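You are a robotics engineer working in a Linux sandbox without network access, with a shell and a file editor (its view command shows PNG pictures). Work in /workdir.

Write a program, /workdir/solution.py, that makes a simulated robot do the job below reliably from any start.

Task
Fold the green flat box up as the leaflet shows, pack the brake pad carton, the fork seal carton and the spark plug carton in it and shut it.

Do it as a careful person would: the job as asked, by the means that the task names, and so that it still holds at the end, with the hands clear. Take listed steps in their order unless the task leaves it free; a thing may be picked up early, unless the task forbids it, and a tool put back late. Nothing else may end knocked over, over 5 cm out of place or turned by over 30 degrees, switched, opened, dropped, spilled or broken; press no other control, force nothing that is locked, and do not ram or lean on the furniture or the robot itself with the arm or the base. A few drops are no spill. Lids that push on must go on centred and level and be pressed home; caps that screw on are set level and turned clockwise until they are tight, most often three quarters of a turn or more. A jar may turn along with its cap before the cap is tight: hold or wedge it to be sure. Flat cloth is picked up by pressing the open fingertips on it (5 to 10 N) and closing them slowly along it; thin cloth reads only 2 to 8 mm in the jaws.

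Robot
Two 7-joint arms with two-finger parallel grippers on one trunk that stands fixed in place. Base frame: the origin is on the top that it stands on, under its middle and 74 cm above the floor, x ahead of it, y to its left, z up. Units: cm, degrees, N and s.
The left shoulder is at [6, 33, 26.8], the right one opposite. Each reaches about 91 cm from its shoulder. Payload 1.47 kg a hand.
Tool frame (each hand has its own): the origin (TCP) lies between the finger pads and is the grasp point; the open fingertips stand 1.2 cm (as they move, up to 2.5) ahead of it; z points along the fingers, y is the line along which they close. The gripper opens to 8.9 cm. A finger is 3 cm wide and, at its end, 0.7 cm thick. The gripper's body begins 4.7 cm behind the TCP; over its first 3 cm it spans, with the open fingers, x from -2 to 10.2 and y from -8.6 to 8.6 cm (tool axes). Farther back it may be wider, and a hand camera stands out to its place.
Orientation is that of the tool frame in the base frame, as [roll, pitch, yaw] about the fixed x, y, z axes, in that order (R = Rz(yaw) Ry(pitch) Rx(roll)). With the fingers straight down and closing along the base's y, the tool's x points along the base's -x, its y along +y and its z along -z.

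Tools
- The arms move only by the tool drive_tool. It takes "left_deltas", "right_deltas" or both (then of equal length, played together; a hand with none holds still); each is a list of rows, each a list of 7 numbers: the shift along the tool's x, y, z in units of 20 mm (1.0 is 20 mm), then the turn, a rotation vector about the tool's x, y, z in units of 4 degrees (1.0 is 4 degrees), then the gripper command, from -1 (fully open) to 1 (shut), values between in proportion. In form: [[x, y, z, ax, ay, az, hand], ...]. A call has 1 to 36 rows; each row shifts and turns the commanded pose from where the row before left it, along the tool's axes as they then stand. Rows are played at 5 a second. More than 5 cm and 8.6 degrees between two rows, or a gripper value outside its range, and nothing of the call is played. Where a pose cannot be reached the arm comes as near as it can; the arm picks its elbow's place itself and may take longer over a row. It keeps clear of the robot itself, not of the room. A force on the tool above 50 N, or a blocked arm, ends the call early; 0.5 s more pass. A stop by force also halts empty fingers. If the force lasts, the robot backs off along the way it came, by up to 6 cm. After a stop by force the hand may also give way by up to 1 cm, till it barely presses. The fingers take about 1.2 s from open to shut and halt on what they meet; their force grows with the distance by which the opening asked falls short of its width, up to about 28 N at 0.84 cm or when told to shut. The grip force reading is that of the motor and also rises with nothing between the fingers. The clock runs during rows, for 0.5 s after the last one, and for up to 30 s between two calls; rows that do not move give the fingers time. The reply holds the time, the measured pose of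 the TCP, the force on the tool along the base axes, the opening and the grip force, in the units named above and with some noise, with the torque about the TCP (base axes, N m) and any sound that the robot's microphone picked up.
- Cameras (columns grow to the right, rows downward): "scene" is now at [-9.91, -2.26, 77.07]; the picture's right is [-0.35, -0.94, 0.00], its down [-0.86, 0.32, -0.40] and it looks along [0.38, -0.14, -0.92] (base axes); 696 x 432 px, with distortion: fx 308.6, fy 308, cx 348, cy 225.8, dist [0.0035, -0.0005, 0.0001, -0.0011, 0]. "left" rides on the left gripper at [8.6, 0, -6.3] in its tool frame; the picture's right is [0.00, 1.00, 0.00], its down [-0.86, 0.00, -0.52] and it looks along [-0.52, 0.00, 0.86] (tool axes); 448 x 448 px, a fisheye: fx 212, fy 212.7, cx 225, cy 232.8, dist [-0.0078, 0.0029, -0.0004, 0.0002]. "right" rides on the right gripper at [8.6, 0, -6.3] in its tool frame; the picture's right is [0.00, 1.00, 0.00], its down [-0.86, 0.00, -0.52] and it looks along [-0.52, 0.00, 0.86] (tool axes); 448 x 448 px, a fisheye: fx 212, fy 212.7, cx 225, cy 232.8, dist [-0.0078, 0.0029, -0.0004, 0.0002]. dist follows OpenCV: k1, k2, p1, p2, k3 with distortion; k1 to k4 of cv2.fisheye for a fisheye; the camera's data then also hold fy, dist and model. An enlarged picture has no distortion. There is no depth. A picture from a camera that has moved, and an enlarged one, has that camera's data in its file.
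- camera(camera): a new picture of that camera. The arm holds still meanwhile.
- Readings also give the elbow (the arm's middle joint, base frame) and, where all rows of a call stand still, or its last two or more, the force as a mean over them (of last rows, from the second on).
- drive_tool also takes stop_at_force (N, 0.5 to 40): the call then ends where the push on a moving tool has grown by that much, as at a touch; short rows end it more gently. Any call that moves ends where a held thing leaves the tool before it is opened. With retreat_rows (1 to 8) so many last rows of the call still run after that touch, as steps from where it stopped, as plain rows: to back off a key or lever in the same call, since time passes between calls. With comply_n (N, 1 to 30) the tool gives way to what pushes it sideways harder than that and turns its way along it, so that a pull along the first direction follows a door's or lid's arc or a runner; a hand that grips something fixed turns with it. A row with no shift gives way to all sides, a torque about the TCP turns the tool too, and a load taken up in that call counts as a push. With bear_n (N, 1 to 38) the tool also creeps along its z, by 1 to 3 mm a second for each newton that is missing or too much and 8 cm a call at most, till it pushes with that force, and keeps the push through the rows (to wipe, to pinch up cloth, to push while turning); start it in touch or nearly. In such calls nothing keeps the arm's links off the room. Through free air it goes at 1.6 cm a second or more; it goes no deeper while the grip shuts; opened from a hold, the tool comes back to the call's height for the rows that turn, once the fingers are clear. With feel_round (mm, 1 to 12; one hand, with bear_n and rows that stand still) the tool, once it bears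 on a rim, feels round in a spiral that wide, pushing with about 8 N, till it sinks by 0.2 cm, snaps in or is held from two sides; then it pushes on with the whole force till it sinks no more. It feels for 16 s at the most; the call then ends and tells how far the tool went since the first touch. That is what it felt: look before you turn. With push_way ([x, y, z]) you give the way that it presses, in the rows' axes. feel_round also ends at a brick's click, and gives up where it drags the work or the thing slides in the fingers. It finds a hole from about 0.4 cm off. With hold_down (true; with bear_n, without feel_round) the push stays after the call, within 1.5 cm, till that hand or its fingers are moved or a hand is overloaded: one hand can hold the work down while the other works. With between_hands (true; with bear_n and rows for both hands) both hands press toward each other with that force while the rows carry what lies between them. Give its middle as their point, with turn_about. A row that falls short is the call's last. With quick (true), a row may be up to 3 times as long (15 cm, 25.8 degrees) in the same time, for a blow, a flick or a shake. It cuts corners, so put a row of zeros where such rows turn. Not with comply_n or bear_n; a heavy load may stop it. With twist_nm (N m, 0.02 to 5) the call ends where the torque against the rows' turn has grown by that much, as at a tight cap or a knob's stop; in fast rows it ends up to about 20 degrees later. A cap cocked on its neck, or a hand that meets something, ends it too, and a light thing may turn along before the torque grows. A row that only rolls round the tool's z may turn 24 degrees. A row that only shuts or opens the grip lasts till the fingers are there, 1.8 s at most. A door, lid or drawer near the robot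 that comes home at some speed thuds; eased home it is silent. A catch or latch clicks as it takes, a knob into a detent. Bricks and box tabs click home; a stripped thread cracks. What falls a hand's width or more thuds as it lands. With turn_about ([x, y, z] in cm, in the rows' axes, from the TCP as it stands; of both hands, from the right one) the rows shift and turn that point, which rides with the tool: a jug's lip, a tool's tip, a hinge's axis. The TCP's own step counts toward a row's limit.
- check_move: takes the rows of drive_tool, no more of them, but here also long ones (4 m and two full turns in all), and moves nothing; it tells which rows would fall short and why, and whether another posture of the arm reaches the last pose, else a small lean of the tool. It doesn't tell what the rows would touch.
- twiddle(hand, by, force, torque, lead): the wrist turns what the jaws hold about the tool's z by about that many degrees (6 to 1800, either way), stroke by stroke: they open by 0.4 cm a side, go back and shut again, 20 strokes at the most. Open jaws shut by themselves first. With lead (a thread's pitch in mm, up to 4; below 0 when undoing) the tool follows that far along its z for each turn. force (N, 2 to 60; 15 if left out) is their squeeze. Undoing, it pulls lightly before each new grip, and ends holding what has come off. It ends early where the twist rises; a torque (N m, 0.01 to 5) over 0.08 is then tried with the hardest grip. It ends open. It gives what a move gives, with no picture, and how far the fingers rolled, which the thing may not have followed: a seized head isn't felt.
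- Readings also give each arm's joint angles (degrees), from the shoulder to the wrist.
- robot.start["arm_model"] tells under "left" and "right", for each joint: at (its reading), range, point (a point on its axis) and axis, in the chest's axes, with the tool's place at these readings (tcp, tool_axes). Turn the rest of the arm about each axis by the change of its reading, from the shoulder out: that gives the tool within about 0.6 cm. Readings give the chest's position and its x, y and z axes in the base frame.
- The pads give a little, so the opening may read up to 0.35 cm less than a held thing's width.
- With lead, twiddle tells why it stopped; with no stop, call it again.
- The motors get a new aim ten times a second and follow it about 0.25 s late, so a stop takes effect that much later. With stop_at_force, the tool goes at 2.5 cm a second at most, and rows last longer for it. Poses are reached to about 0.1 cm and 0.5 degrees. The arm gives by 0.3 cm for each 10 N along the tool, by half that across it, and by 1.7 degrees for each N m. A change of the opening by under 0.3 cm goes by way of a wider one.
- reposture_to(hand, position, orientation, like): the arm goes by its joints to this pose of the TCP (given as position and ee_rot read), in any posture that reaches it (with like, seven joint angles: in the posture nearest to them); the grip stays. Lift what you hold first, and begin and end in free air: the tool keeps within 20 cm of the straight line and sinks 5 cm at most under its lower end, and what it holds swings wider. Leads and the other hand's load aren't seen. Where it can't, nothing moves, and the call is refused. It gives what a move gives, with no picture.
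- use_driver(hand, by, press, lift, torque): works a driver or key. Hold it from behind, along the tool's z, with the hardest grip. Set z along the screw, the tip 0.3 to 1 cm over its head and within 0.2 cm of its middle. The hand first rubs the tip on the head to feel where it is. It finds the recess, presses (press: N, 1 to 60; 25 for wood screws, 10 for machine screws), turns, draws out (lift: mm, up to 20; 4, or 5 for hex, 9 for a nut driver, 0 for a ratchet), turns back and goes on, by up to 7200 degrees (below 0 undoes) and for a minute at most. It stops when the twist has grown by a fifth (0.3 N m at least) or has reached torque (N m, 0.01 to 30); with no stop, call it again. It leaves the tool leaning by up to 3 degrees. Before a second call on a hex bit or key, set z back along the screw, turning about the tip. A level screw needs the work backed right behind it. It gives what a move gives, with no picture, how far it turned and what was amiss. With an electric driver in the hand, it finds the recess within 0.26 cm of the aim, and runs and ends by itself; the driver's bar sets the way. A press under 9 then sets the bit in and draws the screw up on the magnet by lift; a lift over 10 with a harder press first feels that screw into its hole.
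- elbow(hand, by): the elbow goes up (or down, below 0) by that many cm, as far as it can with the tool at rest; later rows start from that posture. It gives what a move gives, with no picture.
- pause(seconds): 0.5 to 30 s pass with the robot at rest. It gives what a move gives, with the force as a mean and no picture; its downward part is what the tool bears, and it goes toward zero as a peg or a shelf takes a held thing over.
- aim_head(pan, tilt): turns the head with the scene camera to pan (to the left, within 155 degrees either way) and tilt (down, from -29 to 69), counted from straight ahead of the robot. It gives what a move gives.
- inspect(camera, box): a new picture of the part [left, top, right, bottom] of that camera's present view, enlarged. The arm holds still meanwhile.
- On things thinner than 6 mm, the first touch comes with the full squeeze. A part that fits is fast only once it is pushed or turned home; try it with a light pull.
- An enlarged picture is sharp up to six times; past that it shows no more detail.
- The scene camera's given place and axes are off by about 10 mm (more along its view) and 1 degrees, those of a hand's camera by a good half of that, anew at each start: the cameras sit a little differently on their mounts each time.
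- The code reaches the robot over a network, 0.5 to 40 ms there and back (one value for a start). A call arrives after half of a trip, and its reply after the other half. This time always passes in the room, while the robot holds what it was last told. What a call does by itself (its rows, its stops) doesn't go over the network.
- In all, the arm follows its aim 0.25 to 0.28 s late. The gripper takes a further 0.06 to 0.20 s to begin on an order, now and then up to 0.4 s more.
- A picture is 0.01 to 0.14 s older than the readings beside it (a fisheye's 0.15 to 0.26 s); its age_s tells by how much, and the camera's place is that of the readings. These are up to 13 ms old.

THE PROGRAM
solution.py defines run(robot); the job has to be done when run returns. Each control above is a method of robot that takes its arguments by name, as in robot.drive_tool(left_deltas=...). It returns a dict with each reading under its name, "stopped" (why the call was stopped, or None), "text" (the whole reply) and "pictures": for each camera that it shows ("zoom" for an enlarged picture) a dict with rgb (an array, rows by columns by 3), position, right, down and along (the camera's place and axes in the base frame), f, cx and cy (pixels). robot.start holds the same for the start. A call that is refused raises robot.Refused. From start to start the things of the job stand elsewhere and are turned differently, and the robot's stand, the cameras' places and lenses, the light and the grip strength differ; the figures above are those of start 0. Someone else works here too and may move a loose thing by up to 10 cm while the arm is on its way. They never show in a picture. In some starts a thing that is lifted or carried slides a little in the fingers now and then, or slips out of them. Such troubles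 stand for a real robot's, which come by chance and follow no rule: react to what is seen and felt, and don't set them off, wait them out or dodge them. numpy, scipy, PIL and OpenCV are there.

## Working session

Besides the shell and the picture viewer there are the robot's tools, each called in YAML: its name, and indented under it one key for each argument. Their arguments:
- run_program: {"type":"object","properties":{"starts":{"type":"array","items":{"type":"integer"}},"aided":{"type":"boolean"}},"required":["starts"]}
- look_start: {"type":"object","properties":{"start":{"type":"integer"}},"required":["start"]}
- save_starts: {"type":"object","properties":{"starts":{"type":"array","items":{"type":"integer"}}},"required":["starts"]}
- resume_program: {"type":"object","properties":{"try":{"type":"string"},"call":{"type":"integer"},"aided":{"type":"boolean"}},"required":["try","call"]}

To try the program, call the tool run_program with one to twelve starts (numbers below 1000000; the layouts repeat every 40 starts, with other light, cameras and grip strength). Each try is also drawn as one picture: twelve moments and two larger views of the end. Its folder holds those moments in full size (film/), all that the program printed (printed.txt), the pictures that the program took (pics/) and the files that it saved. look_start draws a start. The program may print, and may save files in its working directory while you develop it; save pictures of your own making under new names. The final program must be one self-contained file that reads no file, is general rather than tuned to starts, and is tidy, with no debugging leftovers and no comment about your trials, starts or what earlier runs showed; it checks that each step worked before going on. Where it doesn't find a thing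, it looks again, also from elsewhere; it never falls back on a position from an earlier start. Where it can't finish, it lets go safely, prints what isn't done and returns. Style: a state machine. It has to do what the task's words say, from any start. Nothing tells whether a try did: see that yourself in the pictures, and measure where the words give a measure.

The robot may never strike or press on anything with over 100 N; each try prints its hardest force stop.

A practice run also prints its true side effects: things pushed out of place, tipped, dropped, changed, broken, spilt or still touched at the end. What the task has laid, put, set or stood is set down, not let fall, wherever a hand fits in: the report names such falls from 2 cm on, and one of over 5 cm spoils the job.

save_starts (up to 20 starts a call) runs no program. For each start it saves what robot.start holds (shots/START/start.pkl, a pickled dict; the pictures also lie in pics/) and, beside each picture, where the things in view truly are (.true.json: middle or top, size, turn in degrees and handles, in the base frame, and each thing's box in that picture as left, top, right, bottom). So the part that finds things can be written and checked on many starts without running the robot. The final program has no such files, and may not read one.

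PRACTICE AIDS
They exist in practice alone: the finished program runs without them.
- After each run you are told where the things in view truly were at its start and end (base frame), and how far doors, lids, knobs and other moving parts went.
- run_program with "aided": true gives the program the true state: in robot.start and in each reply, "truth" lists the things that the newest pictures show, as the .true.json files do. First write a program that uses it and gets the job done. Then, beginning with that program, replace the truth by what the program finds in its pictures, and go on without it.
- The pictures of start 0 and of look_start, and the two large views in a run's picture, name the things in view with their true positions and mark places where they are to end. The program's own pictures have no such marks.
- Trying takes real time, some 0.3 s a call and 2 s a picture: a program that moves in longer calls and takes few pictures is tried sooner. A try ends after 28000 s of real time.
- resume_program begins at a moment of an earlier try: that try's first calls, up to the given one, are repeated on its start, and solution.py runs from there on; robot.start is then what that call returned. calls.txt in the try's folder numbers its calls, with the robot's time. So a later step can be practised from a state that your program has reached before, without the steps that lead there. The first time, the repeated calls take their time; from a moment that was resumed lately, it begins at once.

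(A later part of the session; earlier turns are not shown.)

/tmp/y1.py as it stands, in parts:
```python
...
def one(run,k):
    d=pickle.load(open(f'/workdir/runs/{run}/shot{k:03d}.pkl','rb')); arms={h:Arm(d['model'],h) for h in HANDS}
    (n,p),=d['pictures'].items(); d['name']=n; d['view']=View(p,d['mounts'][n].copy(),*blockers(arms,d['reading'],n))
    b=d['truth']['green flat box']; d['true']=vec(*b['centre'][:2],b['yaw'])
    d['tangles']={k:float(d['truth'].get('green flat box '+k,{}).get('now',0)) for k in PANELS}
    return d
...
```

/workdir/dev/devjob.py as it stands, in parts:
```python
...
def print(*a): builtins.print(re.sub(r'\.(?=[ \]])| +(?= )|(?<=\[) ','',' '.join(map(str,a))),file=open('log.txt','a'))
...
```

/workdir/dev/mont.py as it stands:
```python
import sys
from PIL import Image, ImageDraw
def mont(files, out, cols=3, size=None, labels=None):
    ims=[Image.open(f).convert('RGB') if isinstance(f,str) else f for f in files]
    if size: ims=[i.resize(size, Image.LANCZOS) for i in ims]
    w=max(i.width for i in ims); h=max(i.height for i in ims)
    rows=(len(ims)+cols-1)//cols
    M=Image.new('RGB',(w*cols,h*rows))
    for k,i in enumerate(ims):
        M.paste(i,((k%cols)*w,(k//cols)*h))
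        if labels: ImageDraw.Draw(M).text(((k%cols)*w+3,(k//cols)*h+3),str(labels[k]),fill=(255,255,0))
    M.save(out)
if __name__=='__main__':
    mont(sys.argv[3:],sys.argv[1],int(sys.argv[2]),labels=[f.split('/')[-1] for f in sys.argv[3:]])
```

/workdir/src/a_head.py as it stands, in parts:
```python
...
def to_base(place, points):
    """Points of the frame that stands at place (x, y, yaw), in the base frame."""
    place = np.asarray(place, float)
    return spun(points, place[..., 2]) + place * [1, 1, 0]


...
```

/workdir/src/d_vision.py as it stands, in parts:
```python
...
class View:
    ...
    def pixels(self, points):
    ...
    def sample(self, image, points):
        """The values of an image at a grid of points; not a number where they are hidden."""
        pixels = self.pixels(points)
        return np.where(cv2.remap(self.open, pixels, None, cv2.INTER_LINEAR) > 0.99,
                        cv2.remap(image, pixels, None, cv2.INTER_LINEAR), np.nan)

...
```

```bash
cd /workdir; sed -n 291,600p src/g_job.py
```

```text
    # ------------------------------------------------------------ hands on the card

    def choose(self, step):
        return stances(self.body, step, self.place[None], SWIVELS)[0]

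    def stay_for(self, step):
        """Bring the working hand to the next step while the other keeps its hold, if there is room for that."""
        if not self.held or norm(self.held[1] - step.hold) > 5.1:
            return False
        body, holder = self.body, self.held[0]
        worker, best = OTHER[holder], Stance()
        for variant, swivel in itertools.product(step.variants, SWIVELS):
            room, postures, balls = reach(body, worker, [placed(self.place, pose) for pose in step.keys(variant)], swivel)
            room = min(room, gap_between(balls, body.balls(holder, body.joints(holder))).min() + 1)
            if room > best.room:
                best = Stance(room, worker, variant, postures[0])
        route = best.room > 2 and body.route(worker, body.joints(worker), best.posture, body.joints(holder))
        if not route:
            return False
        for posture in route:
            body.swing(worker, posture)
        self.stance = best
        return self.weigh(holder, step.weight, -step.brace * heading(self.place[2] + step.away))

    def steady(self, step):
        """Within a step: renew the hold, and see where the card has got to."""
        if not self.weigh(self.held[0], step.weight, -step.brace * heading(self.place[2] + step.away)):
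            raise Trouble('the hold on the card is lost')
        self.measure(self.eyes.views(HANDS))

    def bear_on(self, hand, pose, force, brace=np.zeros(2)):
        """Set shut fingers on the card and press it on the table, pushing aside with no more than the brace."""
        position, rotation, _ = pose
        position = position + UP * (np.abs(rotation[2, :2]) @ [1.5, TIP])
        self.body.move(hand, [(position + UP * CLEAR, rotation, 0.), (position + UP * 6, None, None)])
        self.body.move(hand, [(position + UP * 0.6, None, None)], 0.5, stop_at_force=8)
        self.body.shift(hand, self.body.lag(hand) - 1.1 * UP, 0.2)
        if not self.weigh(hand, force, brace):
            raise Trouble('the card is not where it was seen')

    def drag(self, hand, pose, way):
        """Take the flat card along a way under shut fingers; it lags a little behind them."""
        body = self.body
        self.bear_on(hand, pose, 11)
        start = body.pose(hand)[0]
        for leg in np.array_split(np.diff(way, axis=0), len(way) // 8 + 1):
            if body.touch(hand, leg.sum(0) * [1.1, 1.1, 0], 30, 0.5):
                break
            body.press(hand, [(-UP, 11)])
        self.card.place = self.place + (body.pose(hand)[0] - start) * [0.85, 0.85, 0]

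    def weigh(self, hand, force, brace):
        self.body.press(hand, [(-UP, force), (heading(0.), brace[0]), (heading(90.), brace[1])])
        return self.body.force(hand)[2] > 0.7 * force

    def let_go(self):
        body = self.body
        if self.load:
            try:
                self.deliver()
            except Trouble:
                if self.load:
                    self.set_down()
        for hand in sorted(HANDS, key=lambda hand: bool(self.held) and hand == self.held[0]):
            if body.opening(hand) > body.width[hand] + 0.15:
                body.move(hand, [(None, None, min(OPEN, body.opening(hand) + 3))])
            body.rise(hand)
        self.held = None

    def approach(self, poses, step=2.):
        """Bring the working hand through free air, and note by how much it falls short there."""
        self.work(poses, step)
        self.slack = self.body.lag(self.stance.worker)

    def work(self, poses, step=1., **options):
        """Move the working hand through poses of the box frame."""
        poses = [placed(self.place, pose) for pose in poses]
        self.body.move(self.stance.worker, [(position + self.slack, *rest) for position, *rest in poses], step, **options)

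    def tip(self):
        """The middle between the working hand's fingertips, in the box frame."""
        position, rotation = self.body.pose(self.stance.worker)
        return from_base(self.place, position + rotation[:, 2] * finger_length(self.body.opening(self.stance.worker)))

    def best_grip(self, way):
        """The hand, grip and posture that take the card farthest along a way, and how far that is."""
        best = (1, np.inf), None
        for hand, arm in self.body.arms.items():
            if self.done:
                sides = [np.sign(step.crease[0]) for step in STAGES[0][1] if step in self.done]
                grips = [fingers_at(vec(side * (SIDE_X + 0.2), y, 2.6), attitude(towards, lean, 180))
                         for side in sides for y in (3, -3) for towards in (90, -90) for lean in (0, 25)]
            else:
                inward = azimuth(arm.foot - way[0] * [1, 1, 0]) - way[0][2]
                grips = [fingers_at(vec(*spot, CARD), attitude(inward, lean, camera)) for lean in (0, 25)
                         for camera in (180, 90, -90) for spot in ((0, 6), (0, -3), (0, 16), (6, 4), (-6, 4))]
            for grip in grips:
                poses = [placed(way[0], (grip[0] + UP * CLEAR, *grip[1:]))] + [placed(place, grip) for place in way[::2]]
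                start = arm.guess(*poses[0][:2])
                rooms, postures = [], []
                for pose in poses:
                    (start,), slack = arm.follow([pose], q=start)
                    postures.append(start)
                    rooms.append(min(slack, self.body.room.clearance(arm.balls(start))))
                    if rooms[-1] < 0.5:
                        break
                count = len(way) if rooms[-1] >= 0.5 else 2 * len(rooms) - 5
                effort = abs(postures[0][6] - self.body.joints(hand)[6]) / 200 + norm(grip[0][:2] - [0, 6]) / 5 * (not self.done)
                merit = count, min(min(rooms), AMPLE) - effort
                if merit > best[0]:
                    best = merit, (hand, grip, np.array(postures), count + 4 * (count == len(way)))
        if best[1] is None:
            raise Trouble('no arm can slide the box on')
        return best[1]

    # ------------------------------------------------------------ cartons

    def swept(self):
        """Points of the table that the card, or a hand beside it, is going to pass over."""
        points, place = [], self.place
        for step, corners in self.agenda:
            outline = outline_before(step)
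            way = straightened(self.body.room, outline, [place, *corners])
            points.append(to_base(way[::2, None], np.r_[outline, outline * 0.6, outline * 0.2]).reshape(-1, 3))
            points.append(to_base(way[-1], np.array([position - back * rotation[:, 2] for variant in step.variants
                                                     for position, rotation, _ in step.keys(variant) for back in (-3, 6)])))
            place = corners[-1]
        return np.concatenate(points)[:, :2]

    def in_the_way(self):
        swept = self.swept()
        return [carton for carton in self.cartons if not carton.packed and distances(carton.outline()[:, :2], swept).min() < 3]

    def grasp_room(self, hand, carton, places, level, lean):
        """The room that an arm has to hold a carton at places, and its postures above and at them."""
        position, rotation, width = placed(places, carton.grasp(level, lean))
        room, postures, _ = reach(self.body, hand, [(position + UP * CLEAR, rotation, width), (position, rotation, width)])
        return np.minimum(room, AMPLE) - lean / 20, postures

    def berths(self, carton, place):
        """The two ways in which a carton can lie at its berth."""
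        spot = to_base(place, vec(*carton.berth, 0))
        return np.array([[*spot[:2], place[2] + flip] for flip in (0, 180)])

    def parking(self, carton):
        """Free places for a carton, and their costs: near it and in reach of an arm that can pack it, if possible.

        Places that the card is going to pass over serve only to hand the carton on to the other arm."""
        room, box = self.body.room, next(corners[-1] for step, corners in self.agenda if not step.result)
        spots = np.stack(np.meshgrid(np.arange(12, 76, 3.), np.arange(-72, 73, 3.), [0.]), -1).reshape(-1, 3)
        others = np.array([other.place * [1, 1, 0] for other in self.cartons if other is not carton])
        free = np.min([room.inside(spots) - 5, room.distance(spots + UP) - 8, distances(spots, others).min(1) - 11,
                       distances(spots, self.card.folded(self.card.marks)).min(1) - 9.5], 0)
        aside = distances(spots[:, :2], self.swept()).min(1) - 8
        fit = (free > -1) & (distances(spots, np.array(room.feet)).min(1) < 72)
        onward = distances(spots, spots[fit & (aside > 0)]).min(1, initial=99)
        costs = norm(spots[:, :2] - carton.place[:2]) / 60 + np.clip(2 - np.minimum(free, aside), 0, 3) / 2
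        costs += (aside <= 0) * (8 + onward / 5)
        chosen = np.flatnonzero(fit & ((aside > 0) | (spots % 6 == 0).all(1)))
        places = np.concatenate([spots[chosen] + [0, 0, yaw] for yaw in range(0, 360, 45)])
        later = np.full(len(places), NO_ROOM)
        for hand, lean in itertools.product(HANDS, LEANS[:2]):
            inside = self.grasp_room(hand, carton, self.berths(carton, box), CARD, lean)[0].max()
            if inside > 0:
                here = self.grasp_room(hand, carton, places, 0, lean)[0]
                later = np.maximum(later, np.minimum(inside, np.maximum(here, np.roll(here, len(places) // 2))))
        return places, np.tile(costs[chosen], 8) + np.clip(2.5 - later, 0, 3) + 3 * (later < 0)

    def carriage(self, carton, goals, costs, level):
        """The best way to take a carton to one of the goals, or None."""
        others = np.concatenate([other.outline() for other in self.cartons if other is not carton])[:, :2]
        places = carton.place + np.outer(np.arange(0, 360, carton.symmetry), UP)
        fingers = to_base(places[:, None], np.outer([-1, 1], [0, carton.size[1] / 2 + 1.5, 0]))[..., :2]
        spare = 2 * distances(fingers, others).min((1, 2)) - 2
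        best, merit = None, -np.inf
        for hand, lean in itertools.product(HANDS, LEANS[:2] if level or carton.boxed else LEANS):
            picks, starts = self.grasp_room(hand, carton, places, CARD * carton.boxed, lean)
            i = np.minimum(picks, spare).argmax()
            if picks[i] < -1:
                continue
            drops, ends = self.grasp_room(hand, carton, goals, level, lean)
            merits = np.where(drops > -0.5, (np.minimum(picks[i], spare[i]) + drops) / 2 - costs, -np.inf)
            k = merits.argmax()
            if merits[k] > merit:
                best, merit = Carriage(hand, lean, places[i, 2] - carton.place[2], starts[:, i], goals[k], ends[:, k], level), merits[k]
        return best

    def park(self, carton):
        places, costs = self.parking(carton)
        carriage = len(places) and self.carriage(carton, places, costs, 0.)
        if not carriage:
            raise Trouble(f'no arm can set the {carton.name} aside')
        self.transfer(carton, carriage)

    def transfer(self, carton, carriage):
        """Pick a carton up and set it down, unless it has been moved since it was seen."""
        body, hand, width = self.body, carriage.hand, carton.size[1]
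        body.enter(hand, np.r_[carriage.start, carriage.end])
        gap = 1.4 if carton.boxed else 2.8
        for height, allowed in ((3.5, 3), (0.6, 1.5)):
            known = carton.place
            if not self.spot(carton, self.eyes.views([hand]), known, 13, 0.3):
                raise Trouble(f'the {carton.name} is not where it was')
            if norm(carton.place[:2] - known[:2]) > allowed or abs(carton.place[2] - known[2]) > 20:
                return
            position, rotation, _ = placed(carton.place + carriage.turned * UP, carton.grasp(CARD * carton.boxed, carriage.lean))
            body.move(hand, [(position + UP * 6, rotation, width + gap)] * (height > 3))
            body.move(hand, [(position + UP * height, rotation, None)], 0.5, stop_at_force=8)
        body.move(hand, [(position + body.lag(hand), None, width + 1.4), (None, None, 0.)], carrying=True)
        if abs(body.opening(hand) - width) > 0.7:
            raise Trouble(f'the {carton.name} is not in the fingers')
        self.load = carton, carriage
        self.deliver()

    def still_holding(self):
        carton, carriage = self.load
        self.body.call('pause', seconds=1)
        if self.body.opening(carriage.hand) < carton.size[1] - 0.7:
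            self.load = None
            carton.place = np.r_[self.body.pose(carriage.hand)[0][:2], carton.place[2]]
            raise Trouble(f'the {carton.name} has slipped out')

    def deliver(self):
        """Take the carton that a hand holds to its goal, and see that it gets there."""
        (carton, carriage), body = self.load, self.body
        hand, goal, grasp = carriage.hand, carriage.goal, carton.grasp(carriage.level, carriage.lean)
        self.still_holding()
        body.rise(hand, carrying=True)
        body.travel({hand: carriage.end[0]})
        self.still_holding()
        if carriage.level:
            self.moved([hand])
            goal = min(self.berths(carton, self.place), key=lambda berth: abs(wrap(berth[2] - goal[2])))
        position, rotation, _ = placed(goal, grasp)
        body.move(hand, [(position + UP * 7, rotation, None)], carrying=True)
        seen, sureness = find_carton(self.eyes.views([hand]), carton, goal, 3, carriage.level + 7)
        slid = (sureness > 0.3) * heading(goal[2]) * (heading(goal[2])[:2] @ (seen - goal)[:2])
        body.move(hand, [(position - slid + body.lag(hand) + UP * 5, None, None)], carrying=True)
        self.set_down()
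        carton.place, carton.boxed = goal, bool(carriage.level)
        if not self.spot(carton, self.eyes.views([hand]), goal, 6, 0.3) or norm((carton.place - goal) * [1, 1, 0.07]) > 1.8:
            raise Trouble(f'the {carton.name} does not lie where it was set down')
        carton.packed = bool(carriage.level)

    def set_down(self):
        """Lower the carton that a hand holds until it stands, and let go of it."""
        (carton, carriage), body = self.load, self.body
        hand = carriage.hand
        lowest = carton.grasp(carriage.level, carriage.lean)[0][2] - 0.3
        body.touch(hand, min(lowest + 1.8 - body.pose(hand)[0][2], 0) * UP, 4, 0.5) or body.touch(hand, -1.8 * UP, 4)
        body.move(hand, [(None, None, carton.size[1] + 0.8), (None, None, None)])
        self.load = None
        body.rise(hand)


def run(robot):
    Job(robot).run()
```

```bash
cd /workdir; cat dev/devjob.py; cat dev/mk.sh; ls runs/065_start11 runs/065_start11/pics | head -60; head -30 runs/065_start11/printed.txt; cat /tmp/y1.py
```

```text
import pickle,time
T0=time.time()
np.set_printoptions(precision=1, suppress=True, linewidth=220)
import builtins
def print(*a): builtins.print(re.sub(r'\.(?=[ \]])| +(?= )|(?<=\[) ','',' '.join(map(str,a))),file=open('log.txt','a'))
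def short(n): return ''.join(w[0] for w in n.split()).upper()
_fc=find_carton
def find_carton(views,c,centre,reach,level):
    p,q=_fc(views,c,centre,reach,level); t=JOB.T.get(c.name); print(f'   carton {c.colour} r{reach} q{q:.2f}',p,t and ('err',(p-JOB.at(c.name))[:2],t['centre'][2],t['tilt'])); return p,q
class Dev(Job):
    last={}; n=0; MAXCALLS=1500; MAXTIME=3500
    def __init__(s,robot):
        global JOB; JOB=s
        super().__init__(robot); s.T={}; s.note(robot.start); call=s.body.call; s.shots=0
        def c(tool,**k):
            r=call(tool,**k); s.note(r); s.n+=1
            if s.n>s.MAXCALLS or time.time()-T0>s.MAXTIME: print('LIMIT',s.n,time.time()-T0); raise SystemExit('too many calls')
            if r.get('stopped'): print('   STOP',r['stopped'][11:85])
            for l in r['text'].split('\n'):
                if 'out of reach' in l or not l.startswith(('left','right','clock','chest','head','taken','stopped','stops')): print('   TEXT',l[:140])
            if r.get('pictures'):
                pickle.dump(dict(pictures=r['pictures'],truth=dict(s.T),now=r.get('truth'),reading={k:v for k,v in s.body.reading.items() if k not in('pictures','truth')},done=[x.name for x in s.done],place=s.place,angles=dict(s.card.angles),mounts=s.eyes.mounts,model={k:v for k,v in robot.start.items() if k not in('pictures','truth')}),open(f'shot{s.shots:03d}.pkl','wb')); s.shots+=1
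            return r
        s.body.call=c; fit=s.eyes.fit_card; gauge=s.card.gauge
        def f(views,place,angles,rough):
            q=fit(views,place,angles,rough); b=s.T.get('green flat box')
            print(f'   fit#{s.shots} n{len(views)} q{q:.2f}',s.place if rough or not b else '',b and f"err{from_base(s.place,vec(*b['centre']))[:2]} {wrap(s.place[2]-b['yaw']):.1f}" or ''); return q
        def g(views,shapes):
            ok=gauge(views,shapes); print('   gauge',ok,' '.join(f"{short(n)} {s.card.angles[n]:.0f}/{s.T.get('green flat box '+n,{}).get('now',0):.0f}" for n in shapes[0])); return ok
        s.eyes.fit_card=f; s.card.gauge=g
    def note(s,r):
        for t in r.get('truth') or []: s.T[t['name']]=t
    def at(s,n): t=s.T[n]; return vec(*t['centre'][:2],t['yaw'])
    def survey(s):
        n=super().survey(); r=s.body.room; print('room',r.yaw,r.low,r.high,r.leaflet,f'real {time.time()-T0:.0f}s')
        pickle.dump(dict(room=(r.yaw,r.low,r.high,r.leaflet),place=s.place,cartons=[c.place for c in s.cartons],start={k:v for k,v in s.body.robot.start.items() if k not in('pictures','truth')}),open('survey.pkl','wb')); return n
    def plan(s):
        n=super().plan()
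        print(f"t{s.body.reading['clock']:.0f} r{time.time()-T0:.0f} #{s.n} ==",n.__name__,s.step and s.step.name,s.place,s.agenda[0][1][-1] if n==s.slide else ''); return n
    def watch(s,tag):
        if tag=='pinched':
            c=to_base(s.place,vec(0,6,0)); s.body.call('aim_head',pan=float(azimuth(c)),tilt=float(min(68,np.degrees(np.arctan2(72,norm(c))))))
        elif tag in('tucked','left'): s.body.call('camera',camera='scene')
        s.log(tag)
    def angles(s):
        b=s.T.get('green flat box')
        return f"d{from_base(s.place,vec(*b['centre']))[:2].round(1)} t{b['tilt']} "+' '.join(f"{short(n[15:])}={t['now']:.0f}" for n,t in sorted(s.T.items()) if 'now' in t and abs(t['now']-s.last.get(n,0))>1.5 and not s.last.update({n:t['now']})) if b else ''
    def log(s,tag,other=None):
        h=s.stance.worker; R=turn(UP,-s.place[2])
        if other:
            p,Q=s.body.pose(other); tag+=str(from_base(s.place,p+Q[:,2]*2.45-Q[:,0]*1.5).round(1))
        print(f"  {tag:8s} t{s.body.reading['clock']:.0f} {h[0]} tip{s.tip().round(1)} F{(R@s.body.force(h)).round(0)} H{(R@s.body.force(OTHER[h])).round(0)} w{s.body.opening(h):.1f} | ".replace(' w0.0','')+s.angles().replace(' t0 ',' '))
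def run(robot):
    import traceback
    try: Dev(robot).run()
    except Exception: print(traceback.format_exc()); raise
#!/bin/bash
# mk.sh NAME: development build; mk.sh final: the file alone, without the logging lines
cd /workdir; S="src/a_head.py src/b_arm.py src/c_body.py src/d_vision.py src/e_steps.py src/f_plan.py src/g_job.py"
if [ "$1" = final ]; then
  python - $S <<'P'
import sys,re
t='\n\n\n'.join(open(f).read().strip() for f in sys.argv[1:])+'\n'
open('solution.py','w').write(re.sub(r'(?m)^ *(job|self)\.(log|watch)\(.*\n','',t))
P
else cat $S dev/devjob.py dev/$1.py > solution.py; fi
python -m py_compile solution.py
runs/065_start11:
calls.txt
film
film.png
log.txt
pics
printed.txt
shot000.pkl
shot001.pkl
shot002.pkl
shot003.pkl
shot004.pkl
shot005.pkl
shot006.pkl
shot007.pkl
shot008.pkl
shot009.pkl
shot010.pkl
shot011.pkl
shot012.pkl
shot013.pkl
shot014.pkl
shot015.pkl
shot016.pkl
shot017.pkl
shot018.pkl
shot019.pkl
shot020.pkl
shot021.pkl
shot022.pkl
shot023.pkl
solution.py

runs/065_start11/pics:
000_left.json
000_left.png
000_right.json
000_right.png
000_scene.json
000_scene.png
002_scene.json
002_scene.png
003_left.json
003_left.png
004_right.json
004_right.png
007_scene.json
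007_scene.png
010_scene.json
010_scene.png
013_scene.json
013_scene.png
018_scene.json
018_scene.png
019_left.json
019_left.png
020_right.json
020_right.png
023_scene.json
023_scene.png
import sys; sys.path.insert(0,'/workdir/dev')
exec(open('/workdir/dev/vis.py').read())
def one(run,k):
    d=pickle.load(open(f'/workdir/runs/{run}/shot{k:03d}.pkl','rb')); arms={h:Arm(d['model'],h) for h in HANDS}
    (n,p),=d['pictures'].items(); d['name']=n; d['view']=View(p,d['mounts'][n].copy(),*blockers(arms,d['reading'],n))
    b=d['truth']['green flat box']; d['true']=vec(*b['centre'][:2],b['yaw'])
    d['tangles']={k:float(d['truth'].get('green flat box '+k,{}).get('now',0)) for k in PANELS}
    return d
if __name__=='__main__':
    ims=[];L=[]
    for a in sys.argv[1:]:
        r,k,col=a.split(':'); v=one(r if '_' in r else '064_start'+r,int(k))['view']; ims.append(draw(v,None,1)); L.append(a)
        if col: ims.append(Image.fromarray((128+127*v.evidence(col)*v.open).astype('u1'))); L.append('')
    mont(ims,'view/a.png',4,labels=L)
```

```bash
cd /workdir; ls runs/065_start23; grep -nE "^[a-z_]+: |LIMIT|limit|TEXT|^>|^==" runs/065_start23/log.txt | cut -c1-220 | head -80
```

```text
calls.txt
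film
film.png
log.txt
pics
printed.txt
shot000.pkl
shot001.pkl
shot002.pkl
shot003.pkl
shot004.pkl
shot005.pkl
shot006.pkl
shot007.pkl
shot008.pkl
shot009.pkl
shot010.pkl
shot011.pkl
shot012.pkl
shot013.pkl
shot014.pkl
shot015.pkl
shot016.pkl
shot017.pkl
shot018.pkl
shot019.pkl
shot020.pkl
shot021.pkl
shot022.pkl
shot023.pkl
shot024.pkl
shot025.pkl
shot026.pkl
shot027.pkl
shot028.pkl
shot029.pkl
shot030.pkl
shot031.pkl
shot032.pkl
shot033.pkl
shot034.pkl
shot035.pkl
shot036.pkl
shot037.pkl
shot038.pkl
shot039.pkl
shot040.pkl
shot041.pkl
shot042.pkl
shot043.pkl
shot044.pkl
shot045.pkl
shot046.pkl
shot047.pkl
shot048.pkl
shot049.pkl
shot050.pkl
shot051.pkl
shot052.pkl
shot053.pkl
shot054.pkl
shot055.pkl
shot056.pkl
shot057.pkl
shot058.pkl
shot059.pkl
shot060.pkl
shot061.pkl
shot062.pkl
shot063.pkl
shot064.pkl
shot065.pkl
shot066.pkl
shot067.pkl
shot068.pkl
shot069.pkl
shot070.pkl
shot071.pkl
shot072.pkl
shot073.pkl
shot074.pkl
shot075.pkl
shot076.pkl
shot077.pkl
shot078.pkl
shot079.pkl
shot080.pkl
shot081.pkl
shot082.pkl
shot083.pkl
shot084.pkl
shot085.pkl
shot086.pkl
shot087.pkl
shot088.pkl
shot089.pkl
shot090.pkl
shot091.pkl
shot092.pkl
shot093.pkl
shot094.pkl
shot095.pkl
shot096.pkl
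shot097.pkl
shot098.pkl
shot099.pkl
shot100.pkl
shot101.pkl
shot102.pkl
shot103.pkl
shot104.pkl
shot105.pkl
shot106.pkl
shot107.pkl
shot108.pkl
shot109.pkl
shot110.pkl
shot111.pkl
shot112.pkl
shot113.pkl
shot114.pkl
shot115.pkl
shot116.pkl
shot117.pkl
shot118.pkl
shot119.pkl
shot120.pkl
shot121.pkl
shot122.pkl
shot123.pkl
shot124.pkl
shot125.pkl
shot126.pkl
shot127.pkl
shot128.pkl
shot129.pkl
shot130.pkl
shot131.pkl
shot132.pkl
shot133.pkl
shot134.pkl
shot135.pkl
shot136.pkl
shot137.pkl
shot138.pkl
shot139.pkl
shot140.pkl
shot141.pkl
shot142.pkl
shot143.pkl
shot144.pkl
shot145.pkl
shot146.pkl
shot147.pkl
shot148.pkl
shot149.pkl
shot150.pkl
shot151.pkl
shot152.pkl
shot153.pkl
shot154.pkl
shot155.pkl
shot156.pkl
shot157.pkl
shot158.pkl
shot159.pkl
shot160.pkl
shot161.pkl
shot162.pkl
shot163.pkl
shot164.pkl
shot165.pkl
shot166.pkl
shot167.pkl
shot168.pkl
shot169.pkl
shot170.pkl
shot171.pkl
shot172.pkl
shot173.pkl
shot174.pkl
shot175.pkl
shot176.pkl
shot177.pkl
shot178.pkl
shot179.pkl
shot180.pkl
shot181.pkl
shot182.pkl
shot183.pkl
shot184.pkl
shot185.pkl
shot186.pkl
shot187.pkl
shot188.pkl
shot189.pkl
shot190.pkl
shot191.pkl
shot192.pkl
shot193.pkl
shot194.pkl
shot195.pkl
shot196.pkl
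shot197.pkl
shot198.pkl
shot199.pkl
shot200.pkl
shot201.pkl
shot202.pkl
shot203.pkl
shot204.pkl
shot205.pkl
shot206.pkl
shot207.pkl
shot208.pkl
shot209.pkl
shot210.pkl
shot211.pkl
shot212.pkl
shot213.pkl
shot214.pkl
shot215.pkl
shot216.pkl
shot217.pkl
shot218.pkl
shot219.pkl
shot220.pkl
shot221.pkl
shot222.pkl
shot223.pkl
shot224.pkl
shot225.pkl
shot226.pkl
shot227.pkl
shot228.pkl
shot229.pkl
shot230.pkl
shot231.pkl
shot232.pkl
shot233.pkl
shot234.pkl
shot235.pkl
shot236.pkl
shot237.pkl
shot238.pkl
shot239.pkl
shot240.pkl
shot241.pkl
shot242.pkl
shot243.pkl
shot244.pkl
shot245.pkl
shot246.pkl
shot247.pkl
solution.py
survey.pkl
140: STOP row 1 (right hand): the force on the tool passed its limit at 50 N (the re
141:fold: stopped in row 1 (right hand): the force on the tool passed its limit at 50 N (the readings are from after the stop) (hand on the other arm); the commanded pose is now the measured one
161: STOP row 1 (left hand): the force on the tool passed its limit at 50 N (the rea
162:fold: stopped in row 1 (left hand): the force on the tool passed its limit at 50 N (the readings are from after the stop); the commanded pose is now the measured one
163: STOP row 4 (left hand): the force on the tool passed its limit at 69 N (the rea
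164:recover: stopped in row 4 (left hand): the force on the tool passed its limit at 69 N (the readings are from after the stop) (hand on the other arm); the commanded pose is now the measured one
198:fold: the right arm was stopped on its way: stopped (right hand): the held thing left the tool; the commanded pose is now the measured one
232:fold: the right arm was stopped on its way: stopped (right hand): the held thing left the tool; the commanded pose is now the measured one
269:slide: the box is not where it was
303:fold: the right arm was stopped on its way: stopped (right hand): the held thing left the tool; the commanded pose is now the measured one
340:slide: the box is not where it was
377:slide: the box is not where it was
395:LIMIT 879 3542.029933691025
```

```bash
cd /workdir; sed -n 100,215p runs/065_start23/log.txt | cut -c1-200
```

```text
 released t556 r tip[-0.1 -9.9 11.4] F[-1 -1 1] H[-1 4 17] | d[0 -0] FW=46 IW=12 LFE=84 LS=87 RFE=84 RS=86 WT=48
 up t560 r tip[-0 -4.8 6.8] F[-2 -4 -2] H[-1 4 15] w8.5 | d[0 -0] FW=91 LFE=93 LS=85 RFE=94
 roll t561 r tip[0 -6.7 5.4] F[0 -2 2] H[-1 4 15] w3.7 | d[0 0.1] WT=54
 roll t562 r tip[0 -6.5 4.4] F[0 -1 3] H[-1 4 15] w3.7 | d[0 0.1] IW=18 LFE=95 RFE=97 WT=72
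 roll t563 r tip[0 -6.6 4 ] F[-1 -1 4] H[-0 3 16] w3.3 | d[0 0.1] IW=21 LS=88 RFE=95 RS=88 WT=83
 STOP row 2 (right hand): the held thing left the tool; the commanded pose is no
 roll t566 r tip[0 -6.7 3.7] F[-1 -0 3] H[-3 6 20] w3.0 | d[0 0.1] LFE=91 RFE=93 WT=94
 STOP row 2 (right hand): the held thing left the tool; the commanded pose is no
 roll t570 r tip[0.1 -7.1 3.2] F[1 -1 3] H[-0 4 17] w2.6 | d[0.1 -0.1] FW=89 IW=38 RFE=90 RS=90 WT=97
 STOP row 1 (right hand): the held thing left the tool; the commanded pose is no
 roll t572 r tip[0.2 -7.1 2.5] F[-1 -7 8] H[-2 4 18] w2.7 | d[0.1 -0.1] IW=46
 roll t573 r tip[0.3 -7.1 2 ] F[-6 -10 21] H[-0 3 18] w2.8 | d[0.1 -0.1] IW=49
 pinched t577 r tip[0.3 -7.7 1.7] F[0 6 9] H[2 -1 16] w2.1 | d[0 -0.4] IW=65 WT=95
 pinched t579 r tip[0.3 -7.7 1.7] F[-0 6 8] H[-0 0 18] w2.1 | d[0 -0.4] IW=67
 left False 0 t583 r tip[-0.1 -7.9 11 ] F[0 0 -0] H[1 -1 16] w3.6 | d[0 -0.4] FW=51 IW=38 LFE=84 LS=87 RFE=84 RS=86 WT=57
 fit#68 n2 q0.88 err[0.1 0 ] -0.0
 gauge True FW 52/51 WT 55/57 IW 36/38
 fit#68 n2 q0.89 err[0.1 0 ] -0.1
 up t593 r tip[0 -4.8 6.9] F[-1 -4 -1] H[-1 4 18] w8.5 | d[0.1 0 ] FW=90 LFE=93 RFE=95 WT=55
 roll t594 r tip[0.1 -6.6 5.3] F[0 -3 0] H[-1 4 18] w3.8 | d[0.2 0.1] 
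 roll t595 r tip[0.1 -6.6 4.4] F[0 -3 2] H[-1 5 18] w3.8 | d[0.2 0.1] LFE=92 RFE=93
 roll t596 r tip[0.1 -6.5 3.9] F[0 -4 2] H[-1 4 18] w3.3 | d[0.2 0.1] IW=44 LFE=95 RFE=95 WT=64
 roll t598 r tip[0.1 -6.6 3.6] F[1 -4 4] H[-1 4 18] w3.1 | d[0.2 0.1] IW=51 WT=71
 roll t599 r tip[0.1 -6.9 3.2] F[-0 -7 9] H[-0 4 18] w2.5 | d[0.2 0.1] IW=63 LFE=93 RFE=93 RS=88 WT=75
 STOP row 1 (right hand): the held thing left the tool; the commanded pose is no
 roll t602 r tip[0.1 -6.9 2.4] F[-2 -9 6] H[-1 5 17] w2.6 | d[0.2 0.1] IW=59 LFE=90 LS=89 RFE=91 WT=88
 roll t603 r tip[0.3 -6.8 2 ] F[-7 -11 20] H[-0 5 17] w2.8 | d[0.2 0.1] WT=90
 pinched t606 r tip[0.3 -7.5 1.5] F[-0 6 5] H[0 3 17] w1.9 | d[0.2 -0.1] FW=89 IW=79 RFE=90 RS=90 WT=85
 pinched t608 r tip[0.3 -7.6 1.5] F[-1 4 6] H[1 2 17] w1.8 | d[0.2 -0.1] IW=83 WT=83
 left False 0 t612 r tip[0.1 -7.8 13.1] F[1 -0 1] H[1 2 16] w3.3 | d[0.2 -0.1] FW=52 IW=46 LFE=85 LS=87 RFE=84 RS=86 WT=57
 fit#70 n2 q0.88 err[0.2 0 ] 0.1
 gauge True FW 52/52 WT 55/57 IW 52/46
 fit#70 n2 q0.88 err[0.2 -0 ] 0.1
 up t621 r tip[-0 -4.9 6.8] F[-0 -4 -2] H[0 4 18] w8.6 | d[0.2 -0 ] FW=90 LFE=92 RFE=94 WT=55
 roll t623 r tip[0 -6.7 5.3] F[-0 -3 1] H[0 5 18] w3.8 | d[0.2 -0 ] 
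 roll t624 r tip[0.1 -6.6 4.4] F[0 -4 2] H[-2 5 19] w3.8 | d[0.2 -0 ] RFE=92
 roll t624 r tip[0.1 -6.7 3.9] F[0 -3 2] H[-0 4 18] w3.4 | d[0.2 -0 ] IW=52 RFE=95 WT=59
 roll t626 r tip[0.1 -6.8 3.5] F[-1 -7 6] H[1 4 18] w3.0 | d[0.2 -0 ] IW=64 WT=61
 roll t627 r tip[0.1 -7.2 3.1] F[ 0 -15 8] H[-0 4 19] w2.1 | d[0.2 -0 ] IW=81 RFE=93 RS=87 WT=68
 roll t627 r tip[0.2 -7.2 2.3] F[-1 -15 11] H[1 3 17] w2.1 | d[0.2 -0 ] IW=76 LS=88 WT=80
 STOP row 1 (right hand): the force on the tool passed its limit at 50 N (the re
fold: stopped in row 1 (right hand): the force on the tool passed its limit at 50 N (the readings are from after the stop) (hand on the other arm); the commanded pose is now the measured one
 STOP row 3 (right hand): the held thing left the tool; the commanded pose is no
 fit#76 n6 q0.90 err[0.1 0 ] 0.2
 gauge True FW 52/49 WT 55/57 IW 36/46
 fit#76 n6 q0.90 err[0.1 0.1] 0.2
 carton blue r14 q0.97 [11.8 11.9 0 ] ('err', array([0.1, -0 ]), 1.0, 0)
 carton yellow r14 q0.86 [30.5 17.9 0 ] ('err', array([0.3, -0 ]), 1.2, 0)
 carton red r14 q0.89 [24.1 8.9 0 ] ('err', array([0.1, -0 ]), 1.1, 0)
t644 r1329 #429 == fold front wall [31.3 -39.1 -33.8] 
 fit#78 n2 q0.88 err[0 0.1] 0.3
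 fit#80 n2 q0.82 err[0.1 0.1] 0.1
 up t677 r tip[-0.1 -4.8 7 ] F[-2 -4 0] H[-4 5 17] w8.5 | d[0.1 0.1] IW=46 LS=85 RS=84 WT=55
 roll t678 r tip[0 -6.7 5.4] F[2 -2 2] H[-3 4 17] w3.7 | d[0.2 0.2] 
 roll t679 r tip[0.1 -6.5 4.4] F[-0 -4 2] H[-2 4 17] w3.8 | d[0.2 0.2] LFE=91
 roll t680 r tip[0 -6.5 4 ] F[1 -2 2] H[-3 4 16] w3.4 | d[0.2 0.2] IW=50 LFE=93 WT=59
 roll t681 r tip[0.1 -6.6 3.5] F[-0 -5 4] H[-2 4 16] w2.9 | d[0.2 0.2] IW=64 RS=86 WT=62
 roll t682 r tip[0.1 -6.9 3 ] F[2 -8 2] H[-2 4 16] w2.4 | d[0.2 0.2] IW=68 LS=88 RS=88 WT=77
 STOP row 1 (right hand): the held thing left the tool; the commanded pose is no
 roll t684 r tip[0.2 -6.9 2.2] F[-0 -6 6] H[-6 8 20] w2.6 | d[0.2 0.1] IW=66 LFE=90 RFE=90 WT=84
 roll t685 r tip[0.2 -6.8 1.2] F[2 -4 3] H[-5 7 20] w2.7 | d[0.2 0.1] IW=68 WT=88
 STOP row 1 (left hand): the force on the tool passed its limit at 50 N (the rea
fold: stopped in row 1 (left hand): the force on the tool passed its limit at 50 N (the readings are from after the stop); the commanded pose is now the measured one
 STOP row 4 (left hand): the force on the tool passed its limit at 69 N (the rea
recover: stopped in row 4 (left hand): the force on the tool passed its limit at 69 N (the readings are from after the stop) (hand on the other arm); the commanded pose is now the measured one
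 fit#86 n6 q0.18 err[-0.2 -2.3] 2.0
 fit#86 n6 q0.20 [28.4 -44 -37 ] err[-0.3 3.1] -1.0
 fit#86 n6 q0.00 [ 25.6 -45.6 -153.3] err[-5.9 -1.8] -117.3
 gauge False FW 51/70 WT 59/57 IW 42/58
 fit#86 n6 q0.18 err[-0.2 -2.3] 2.0
 fit#86 n6 q0.20 [28.4 -44 -37 ] err[-0.3 3.1] -1.0
 fit#86 n6 q0.00 [ 25.6 -45.6 -153.3] err[-5.9 -1.8] -117.3
 carton blue r14 q0.86 [11.9 12.1 -2 ] ('err', array([0.2, 0.2]), 1.0, 0)
 carton yellow r14 q0.77 [30.6 17.9 -2 ] ('err', array([0.4, -0 ]), 1.2, 0)
 carton red r14 q0.81 [24.1 8.9 -2 ] ('err', array([0.1, -0 ]), 1.1, 0)
 fit#92 n6 q0.00 err[-14 -36.2] 55.1
 fit#92 n6 q0.00 [16.1 -48.9 6.7] err[-18 -10.9] 94.7
 fit#92 n6 q0.00 [ 5.6 -42.9 -152.4] err[14.1 13.9] -64.4
 gauge False FW 51/24 WT 59/57 IW 42/54
 fit#92 n6 q0.00 err[-14 -36.2] 55.1
 fit#92 n6 q0.00 [16.1 -48.9 6.7] err[-18 -10.9] 94.7
 fit#92 n6 q0.00 [ 5.6 -42.9 -152.4] err[14.1 13.9] -64.4
 fit#98 n6 q0.00 err[-11.8 18.3] -80.2
 fit#98 n6 q0.11 [34 -21.8 -78.9] err[-5.2 -2 ] -124.9
 fit#98 n6 q0.00 [ 5.6 -42.3 -166.9] err[-30.5 -18.8] 147.1
 gauge True FW 52/24 WT 55/57 IW 1/54
 fit#98 n6 q0.04 err[-12 18.4] -79.3
 fit#98 n6 q0.11 [34 -22 -78.5] err[-5.4 -2 ] -124.5
 fit#98 n6 q0.00 [ 6.6 -41.9 -169.9] err[-28.4 -20.2] 144.1
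 fit#104 n6 q0.00 err[ 5.1 -13.5] -3.8
 fit#104 n6 q0.00 [18.4 -53.2 -79 ] err[1.7 9.3] -50.0
 fit#104 n6 q0.00 [ 12.7 -50.6 -151.1] err[-12.1 9.5] -122.1
 gauge False FW 52/25 WT 55/57 IW 1/54
 fit#104 n6 q0.00 err[ 5.1 -13.5] -3.8
 fit#104 n6 q0.00 [18.4 -53.2 -79 ] err[1.7 9.3] -50.0
 fit#104 n6 q0.00 [ 12.7 -50.6 -151.1] err[-12.1 9.5] -122.1
t820 r1675 #524 == fold front wall [30.9 -39 -32.9] 
 STOP ght hand): the held thing left the tool; the commanded pose is now the mea
fold: the right arm was stopped on its way: stopped (right hand): the held thing left the tool; the commanded pose is now the measured one
 fit#110 n6 q0.00 err[ 8.7 -13 ] -5.3
 fit#110 n6 q0.00 [19.7 -50.6 -76.3] err[6 11.1] -50.3
 fit#110 n6 q0.00 [ 1.8 -40.1 -145.4] err[-17 28.3] -119.4
 gauge True FW 90/42 WT 90/58 IW 90/53
 fit#110 n6 q0.00 err[ 8.6 -13 ] -5.2
 fit#110 n6 q0.06 [41 -51.4 -73.9] err[-0.2 -9.4] -47.9
 fit#110 n6 q0.00 [ 2.6 -39 -157.7] err[-21.5 24.8] -131.7
 carton blue r14 q0.86 [11.9 12.1 -2 ] ('err', array([0.2, 0.2]), 1.0, 0)
 carton yellow r14 q0.86 [30.6 17.9 -2 ] ('err', array([0.4, -0 ]), 1.2, 0)
 carton red r14 q0.79 [24.1 8.9 -2 ] ('err', array([0.1, -0 ]), 1.1, 0)
 fit#116 n6 q0.00 err[-13.9 -36.5] 47.1
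 fit#116 n6 q0.00 [15.4 -48.5 13.2] err[-18.6 -9.6] 93.2
 fit#116 n6 q0.00 [ 5.3 -43.5 -153.7] err[13.5 14.1] -73.7
 gauge False FW 90/23 WT 90/58 IW 90/53
 fit#116 n6 q0.00 err[-13.9 -36.5] 47.1
 fit#116 n6 q0.00 [15.4 -48.5 13.2] err[-18.6 -9.6] 93.2
 fit#116 n6 q0.00 [ 5.3 -43.5 -153.7] err[13.5 14.1] -73.7
```

```bash
cd /workdir; export OMP_NUM_THREADS=1; python /tmp/y1.py 065_start11:0:yellow 065_start11:4:yellow 065_start11:18:yellow 065_start11:22:yellow
```

```text
(no output)
```

View /workdir/view/a.png

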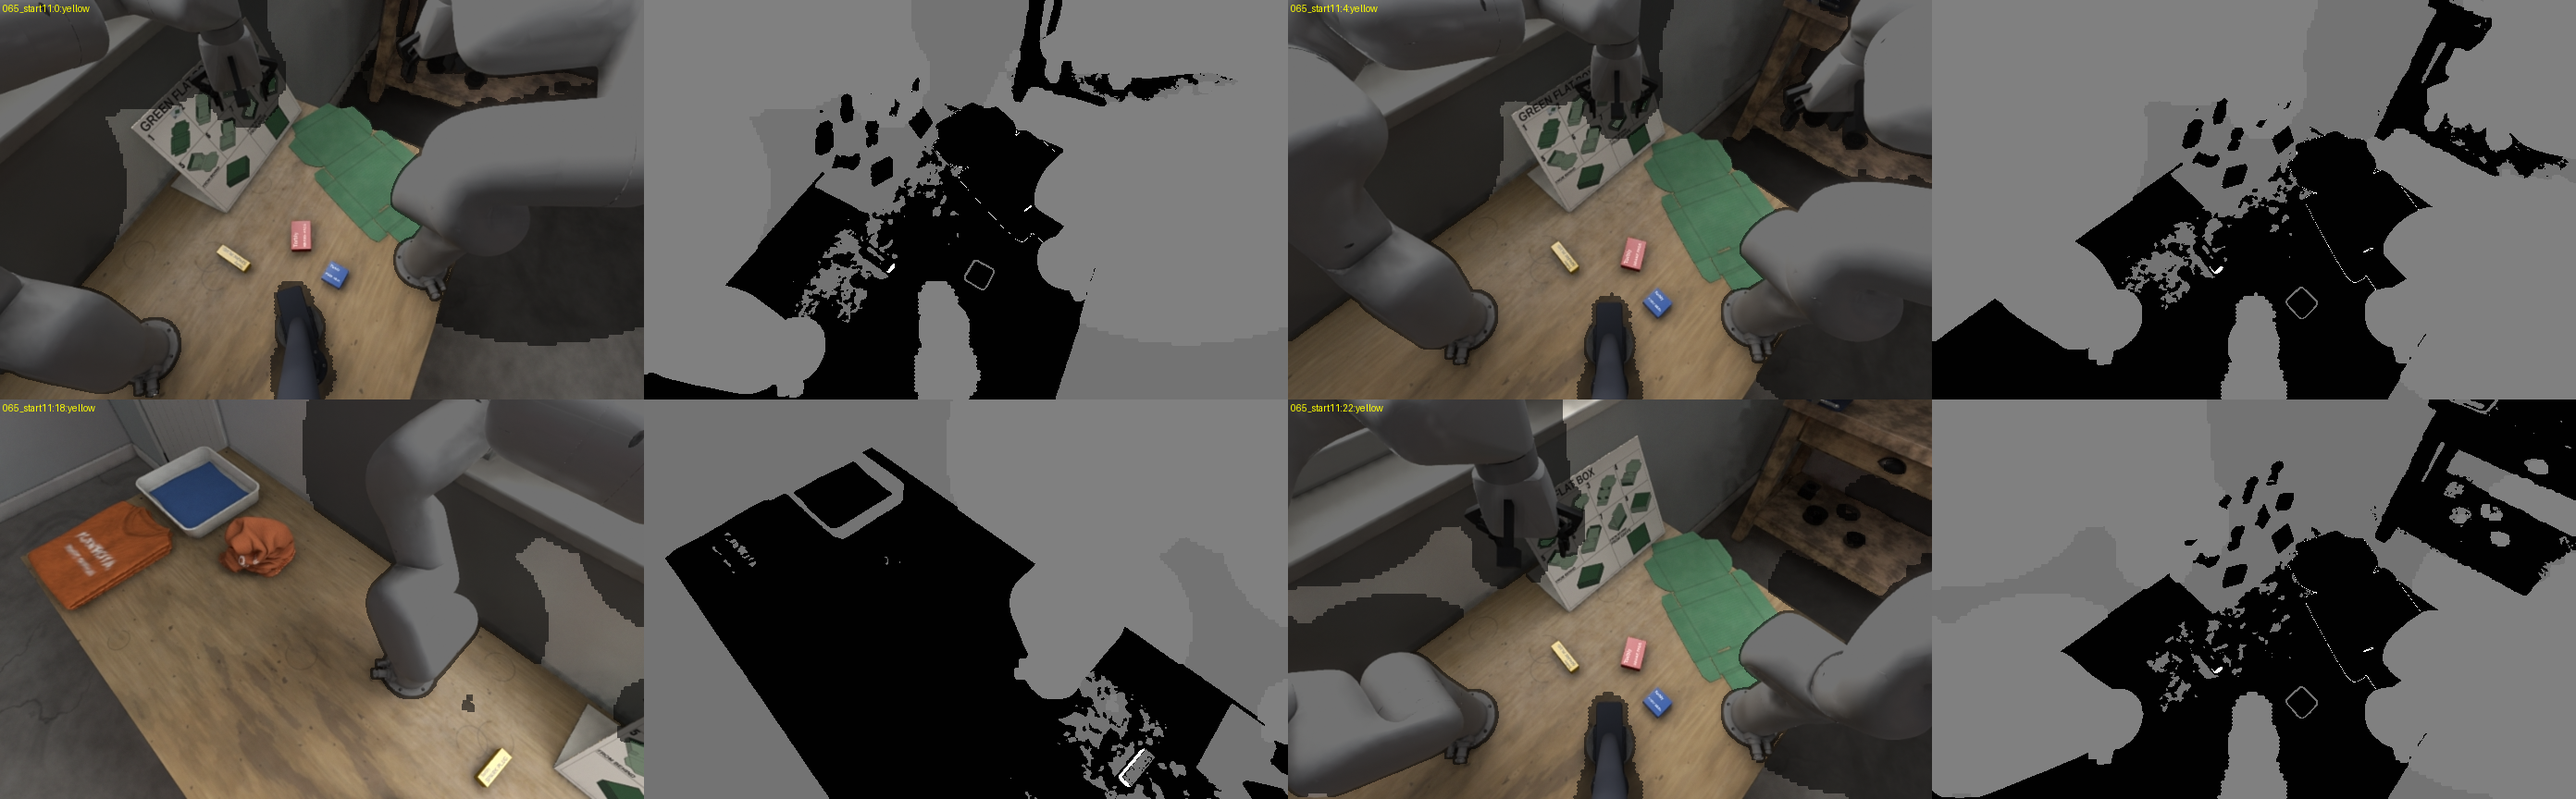

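```bash
cd /workdir; export OMP_NUM_THREADS=1; cat dev/vis.py | head -60; cat > /tmp/z1.py <<'E'
exec(open('/tmp/y1.py').read().split("if __name__")[0])
import glob
ims=[];L=[]
for k in range(24):
    d=one('065_start11',k); v=d['view']; t=d['truth']['spark plug carton']
    P=to_base([*t['centre'][:2],t['yaw']],np.array([[(x,y,2.3) for x in np.linspace(-3.8,3.8,12)] for y in (-0.7,0,0.7)]))
    r,y=(v.sample(c,P) for c in v.chroma); g=v.sample(np.float32(v.picture['rgb'][...,1]),P)
    W=to_base([*t['centre'][:2],t['yaw']],np.array([[(x,y,0) for x in np.linspace(-3.8,3.8,12)] for y in (-5,5)]))
    rw,yw=(v.sample(c,W) for c in v.chroma); gw=v.sample(np.float32(v.picture['rgb'][...,1]),W)
    if np.isfinite(r).sum()>10:
        print(k,d['name'],'top red %.2f yel %.2f g %.0f | wood %.2f %.2f %.0f'%tuple(np.nanmedian(a) for a in (r,y,g,rw,yw,gw)),[t['size']])
        px=v.pixels(P)[1,6].astype(int); im=Image.fromarray(v.picture['rgb']).crop((px[0]-40,px[1]-40,px[0]+40,px[1]+40)).resize((240,240)); ims.append(im); L.append(str(k))
mont(ims,'view/a.png',6,labels=L)
E
python /tmp/z1.py
```

```text
import sys,glob,pickle,time; sys.path.insert(0,'/workdir/dev')
exec(''.join(open(f'/workdir/src/{n}.py').read() for n in('a_head','b_arm','d_vision')))
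from PIL import Image
from mont import mont
np.set_printoptions(precision=2,suppress=True,linewidth=200)
def short(n): return ''.join(w[0] for w in n.split()).upper()
def blockers(arms,reading,own):
    B=[]
    for h,a in arms.items():
        b=np.c_[a.balls(np.array(reading[h+'_joint angles'],float),reading[h+'_gripper_width']),ARM_RADII]
        B+=[np.delete(b,slice(8,len(HAND_BALLS)+2),0) if h==own else b,[(*a.foot[:2],z,6) for z in (0,12)]]
    return (np.concatenate(B),)
def shots(run):
    S=[pickle.load(open(f,'rb')) for f in sorted(glob.glob(f'/workdir/runs/{run}/shot*.pkl'))]
    arms={h:Arm(S[0]['model'],h) for h in HANDS}; mounts={n:np.zeros(6) for n in('scene',*HANDS)}
    for d in S:
        (n,p),=d['pictures'].items(); d['name']=n; d['view']=View(p,mounts[n],*blockers(arms,d['reading'],n))
        b=d['truth']['green flat box']; d['place']=vec(*b['centre'][:2],b['yaw']); d['fresh']=any(t['name']=='green flat box' for t in d['now'])
        d['angles']={k:float(d['truth'].get('green flat box '+k,{}).get('now',0)) for k in PANELS}
    return S,mounts
def draw(view,card=None,scale=2,reach=0.3):
    im=(view.picture['rgb']*(0.45+0.55*view.open[...,None])).astype('u1'); im=cv2.resize(im,None,fx=scale,fy=scale,interpolation=cv2.INTER_CUBIC)
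    if card:
        o,P,A,px,m=card.borders(view,reach)
        for (u,v),e,p in zip((view.pixels(P)+.5)*scale-.5,m,px):
            cv2.circle(im,(int(u*16),int(v*16)),20,(255,255,0) if abs(e)<2.5*np.hypot(.08,.8*p) else (255,0,255),-1,cv2.LINE_AA,4)
    return Image.fromarray(im)
def survey(i):
    import truth
    pics,T,st=pickle.load(open(f'/workdir/runs/062_start{i}/survey.pkl','rb')); arms={h:Arm(st,h) for h in HANDS}; M={n:np.zeros(6) for n in('scene',*HANDS)}
    V=[View(p,M[p['name']],*blockers(arms,st,p['name'])) for p in pics]
    return V,M,T,arms,st
SURVEYS=(0,23,1,5,33,20,7,9,16,31,27,12)
CART={'brake pad carton':('red',(7.8,5,2.2)),'fork seal carton':('blue',(5,5,2.)),'spark plug carton':('yellow',(8.8,2.5,2.3))}
def cuboid(size): return np.array(list(itertools.product((-.5,.5),(-.5,.5),(0,1))))*size
def at(t): return vec(*t['centre'][:2],t['yaw'])
0 scene top red 0.08 yel 0.24 g 192 | wood 0.15 0.21 110 [[8.8, 2.5, 2.3]]
1 left top red 0.18 yel 1.47 g 189 | wood 0.17 0.29 139 [[8.8, 2.5, 2.3]]
4 scene top red 0.09 yel 0.26 g 181 | wood 0.15 0.21 108 [[8.8, 2.5, 2.3]]
5 scene top red 0.08 yel 0.31 g 214 | wood 0.13 0.20 141 [[8.8, 2.5, 2.3]]
6 scene top red 0.04 yel 0.26 g 245 | wood 0.13 0.21 141 [[8.8, 2.5, 2.3]]
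7 left top red 0.14 yel 1.09 g 203 | wood 0.16 0.27 146 [[8.8, 2.5, 2.3]]
10 scene top red 0.10 yel 0.32 g 186 | wood 0.15 0.21 112 [[8.8, 2.5, 2.3]]
11 scene top red 0.04 yel 0.25 g 244 | wood 0.13 0.21 141 [[8.8, 2.5, 2.3]]
12 scene top red 0.01 yel 0.21 g 254 | wood 0.13 0.20 160 [[8.8, 2.5, 2.3]]
13 left top red 0.02 yel 0.24 g 243 | wood 0.14 0.20 171 [[8.8, 2.5, 2.3]]
14 right top red 0.15 yel 1.01 g 177 | wood 0.16 0.25 136 [[8.8, 2.5, 2.3]]
16 scene top red 0.07 yel 0.27 g 212 | wood 0.14 0.21 130 [[8.8, 2.5, 2.3]]
17 scene top red 0.01 yel 0.22 g 254 | wood 0.13 0.20 159 [[8.8, 2.5, 2.3]]
18 scene top red 0.02 yel 0.24 g 250 | wood 0.13 0.20 149 [[8.8, 2.5, 2.3]]
19 left top red 0.12 yel 1.02 g 188 | wood 0.15 0.24 137 [[8.8, 2.5, 2.3]]
20 right top red 0.15 yel 0.99 g 200 | wood 0.14 0.22 161 [[8.8, 2.5, 2.3]]
22 scene top red 0.08 yel 0.28 g 214 | wood 0.14 0.20 125 [[8.8, 2.5, 2.3]]
23 scene top red 0.02 yel 0.24 g 251 | wood 0.13 0.20 149 [[8.8, 2.5, 2.3]]
```

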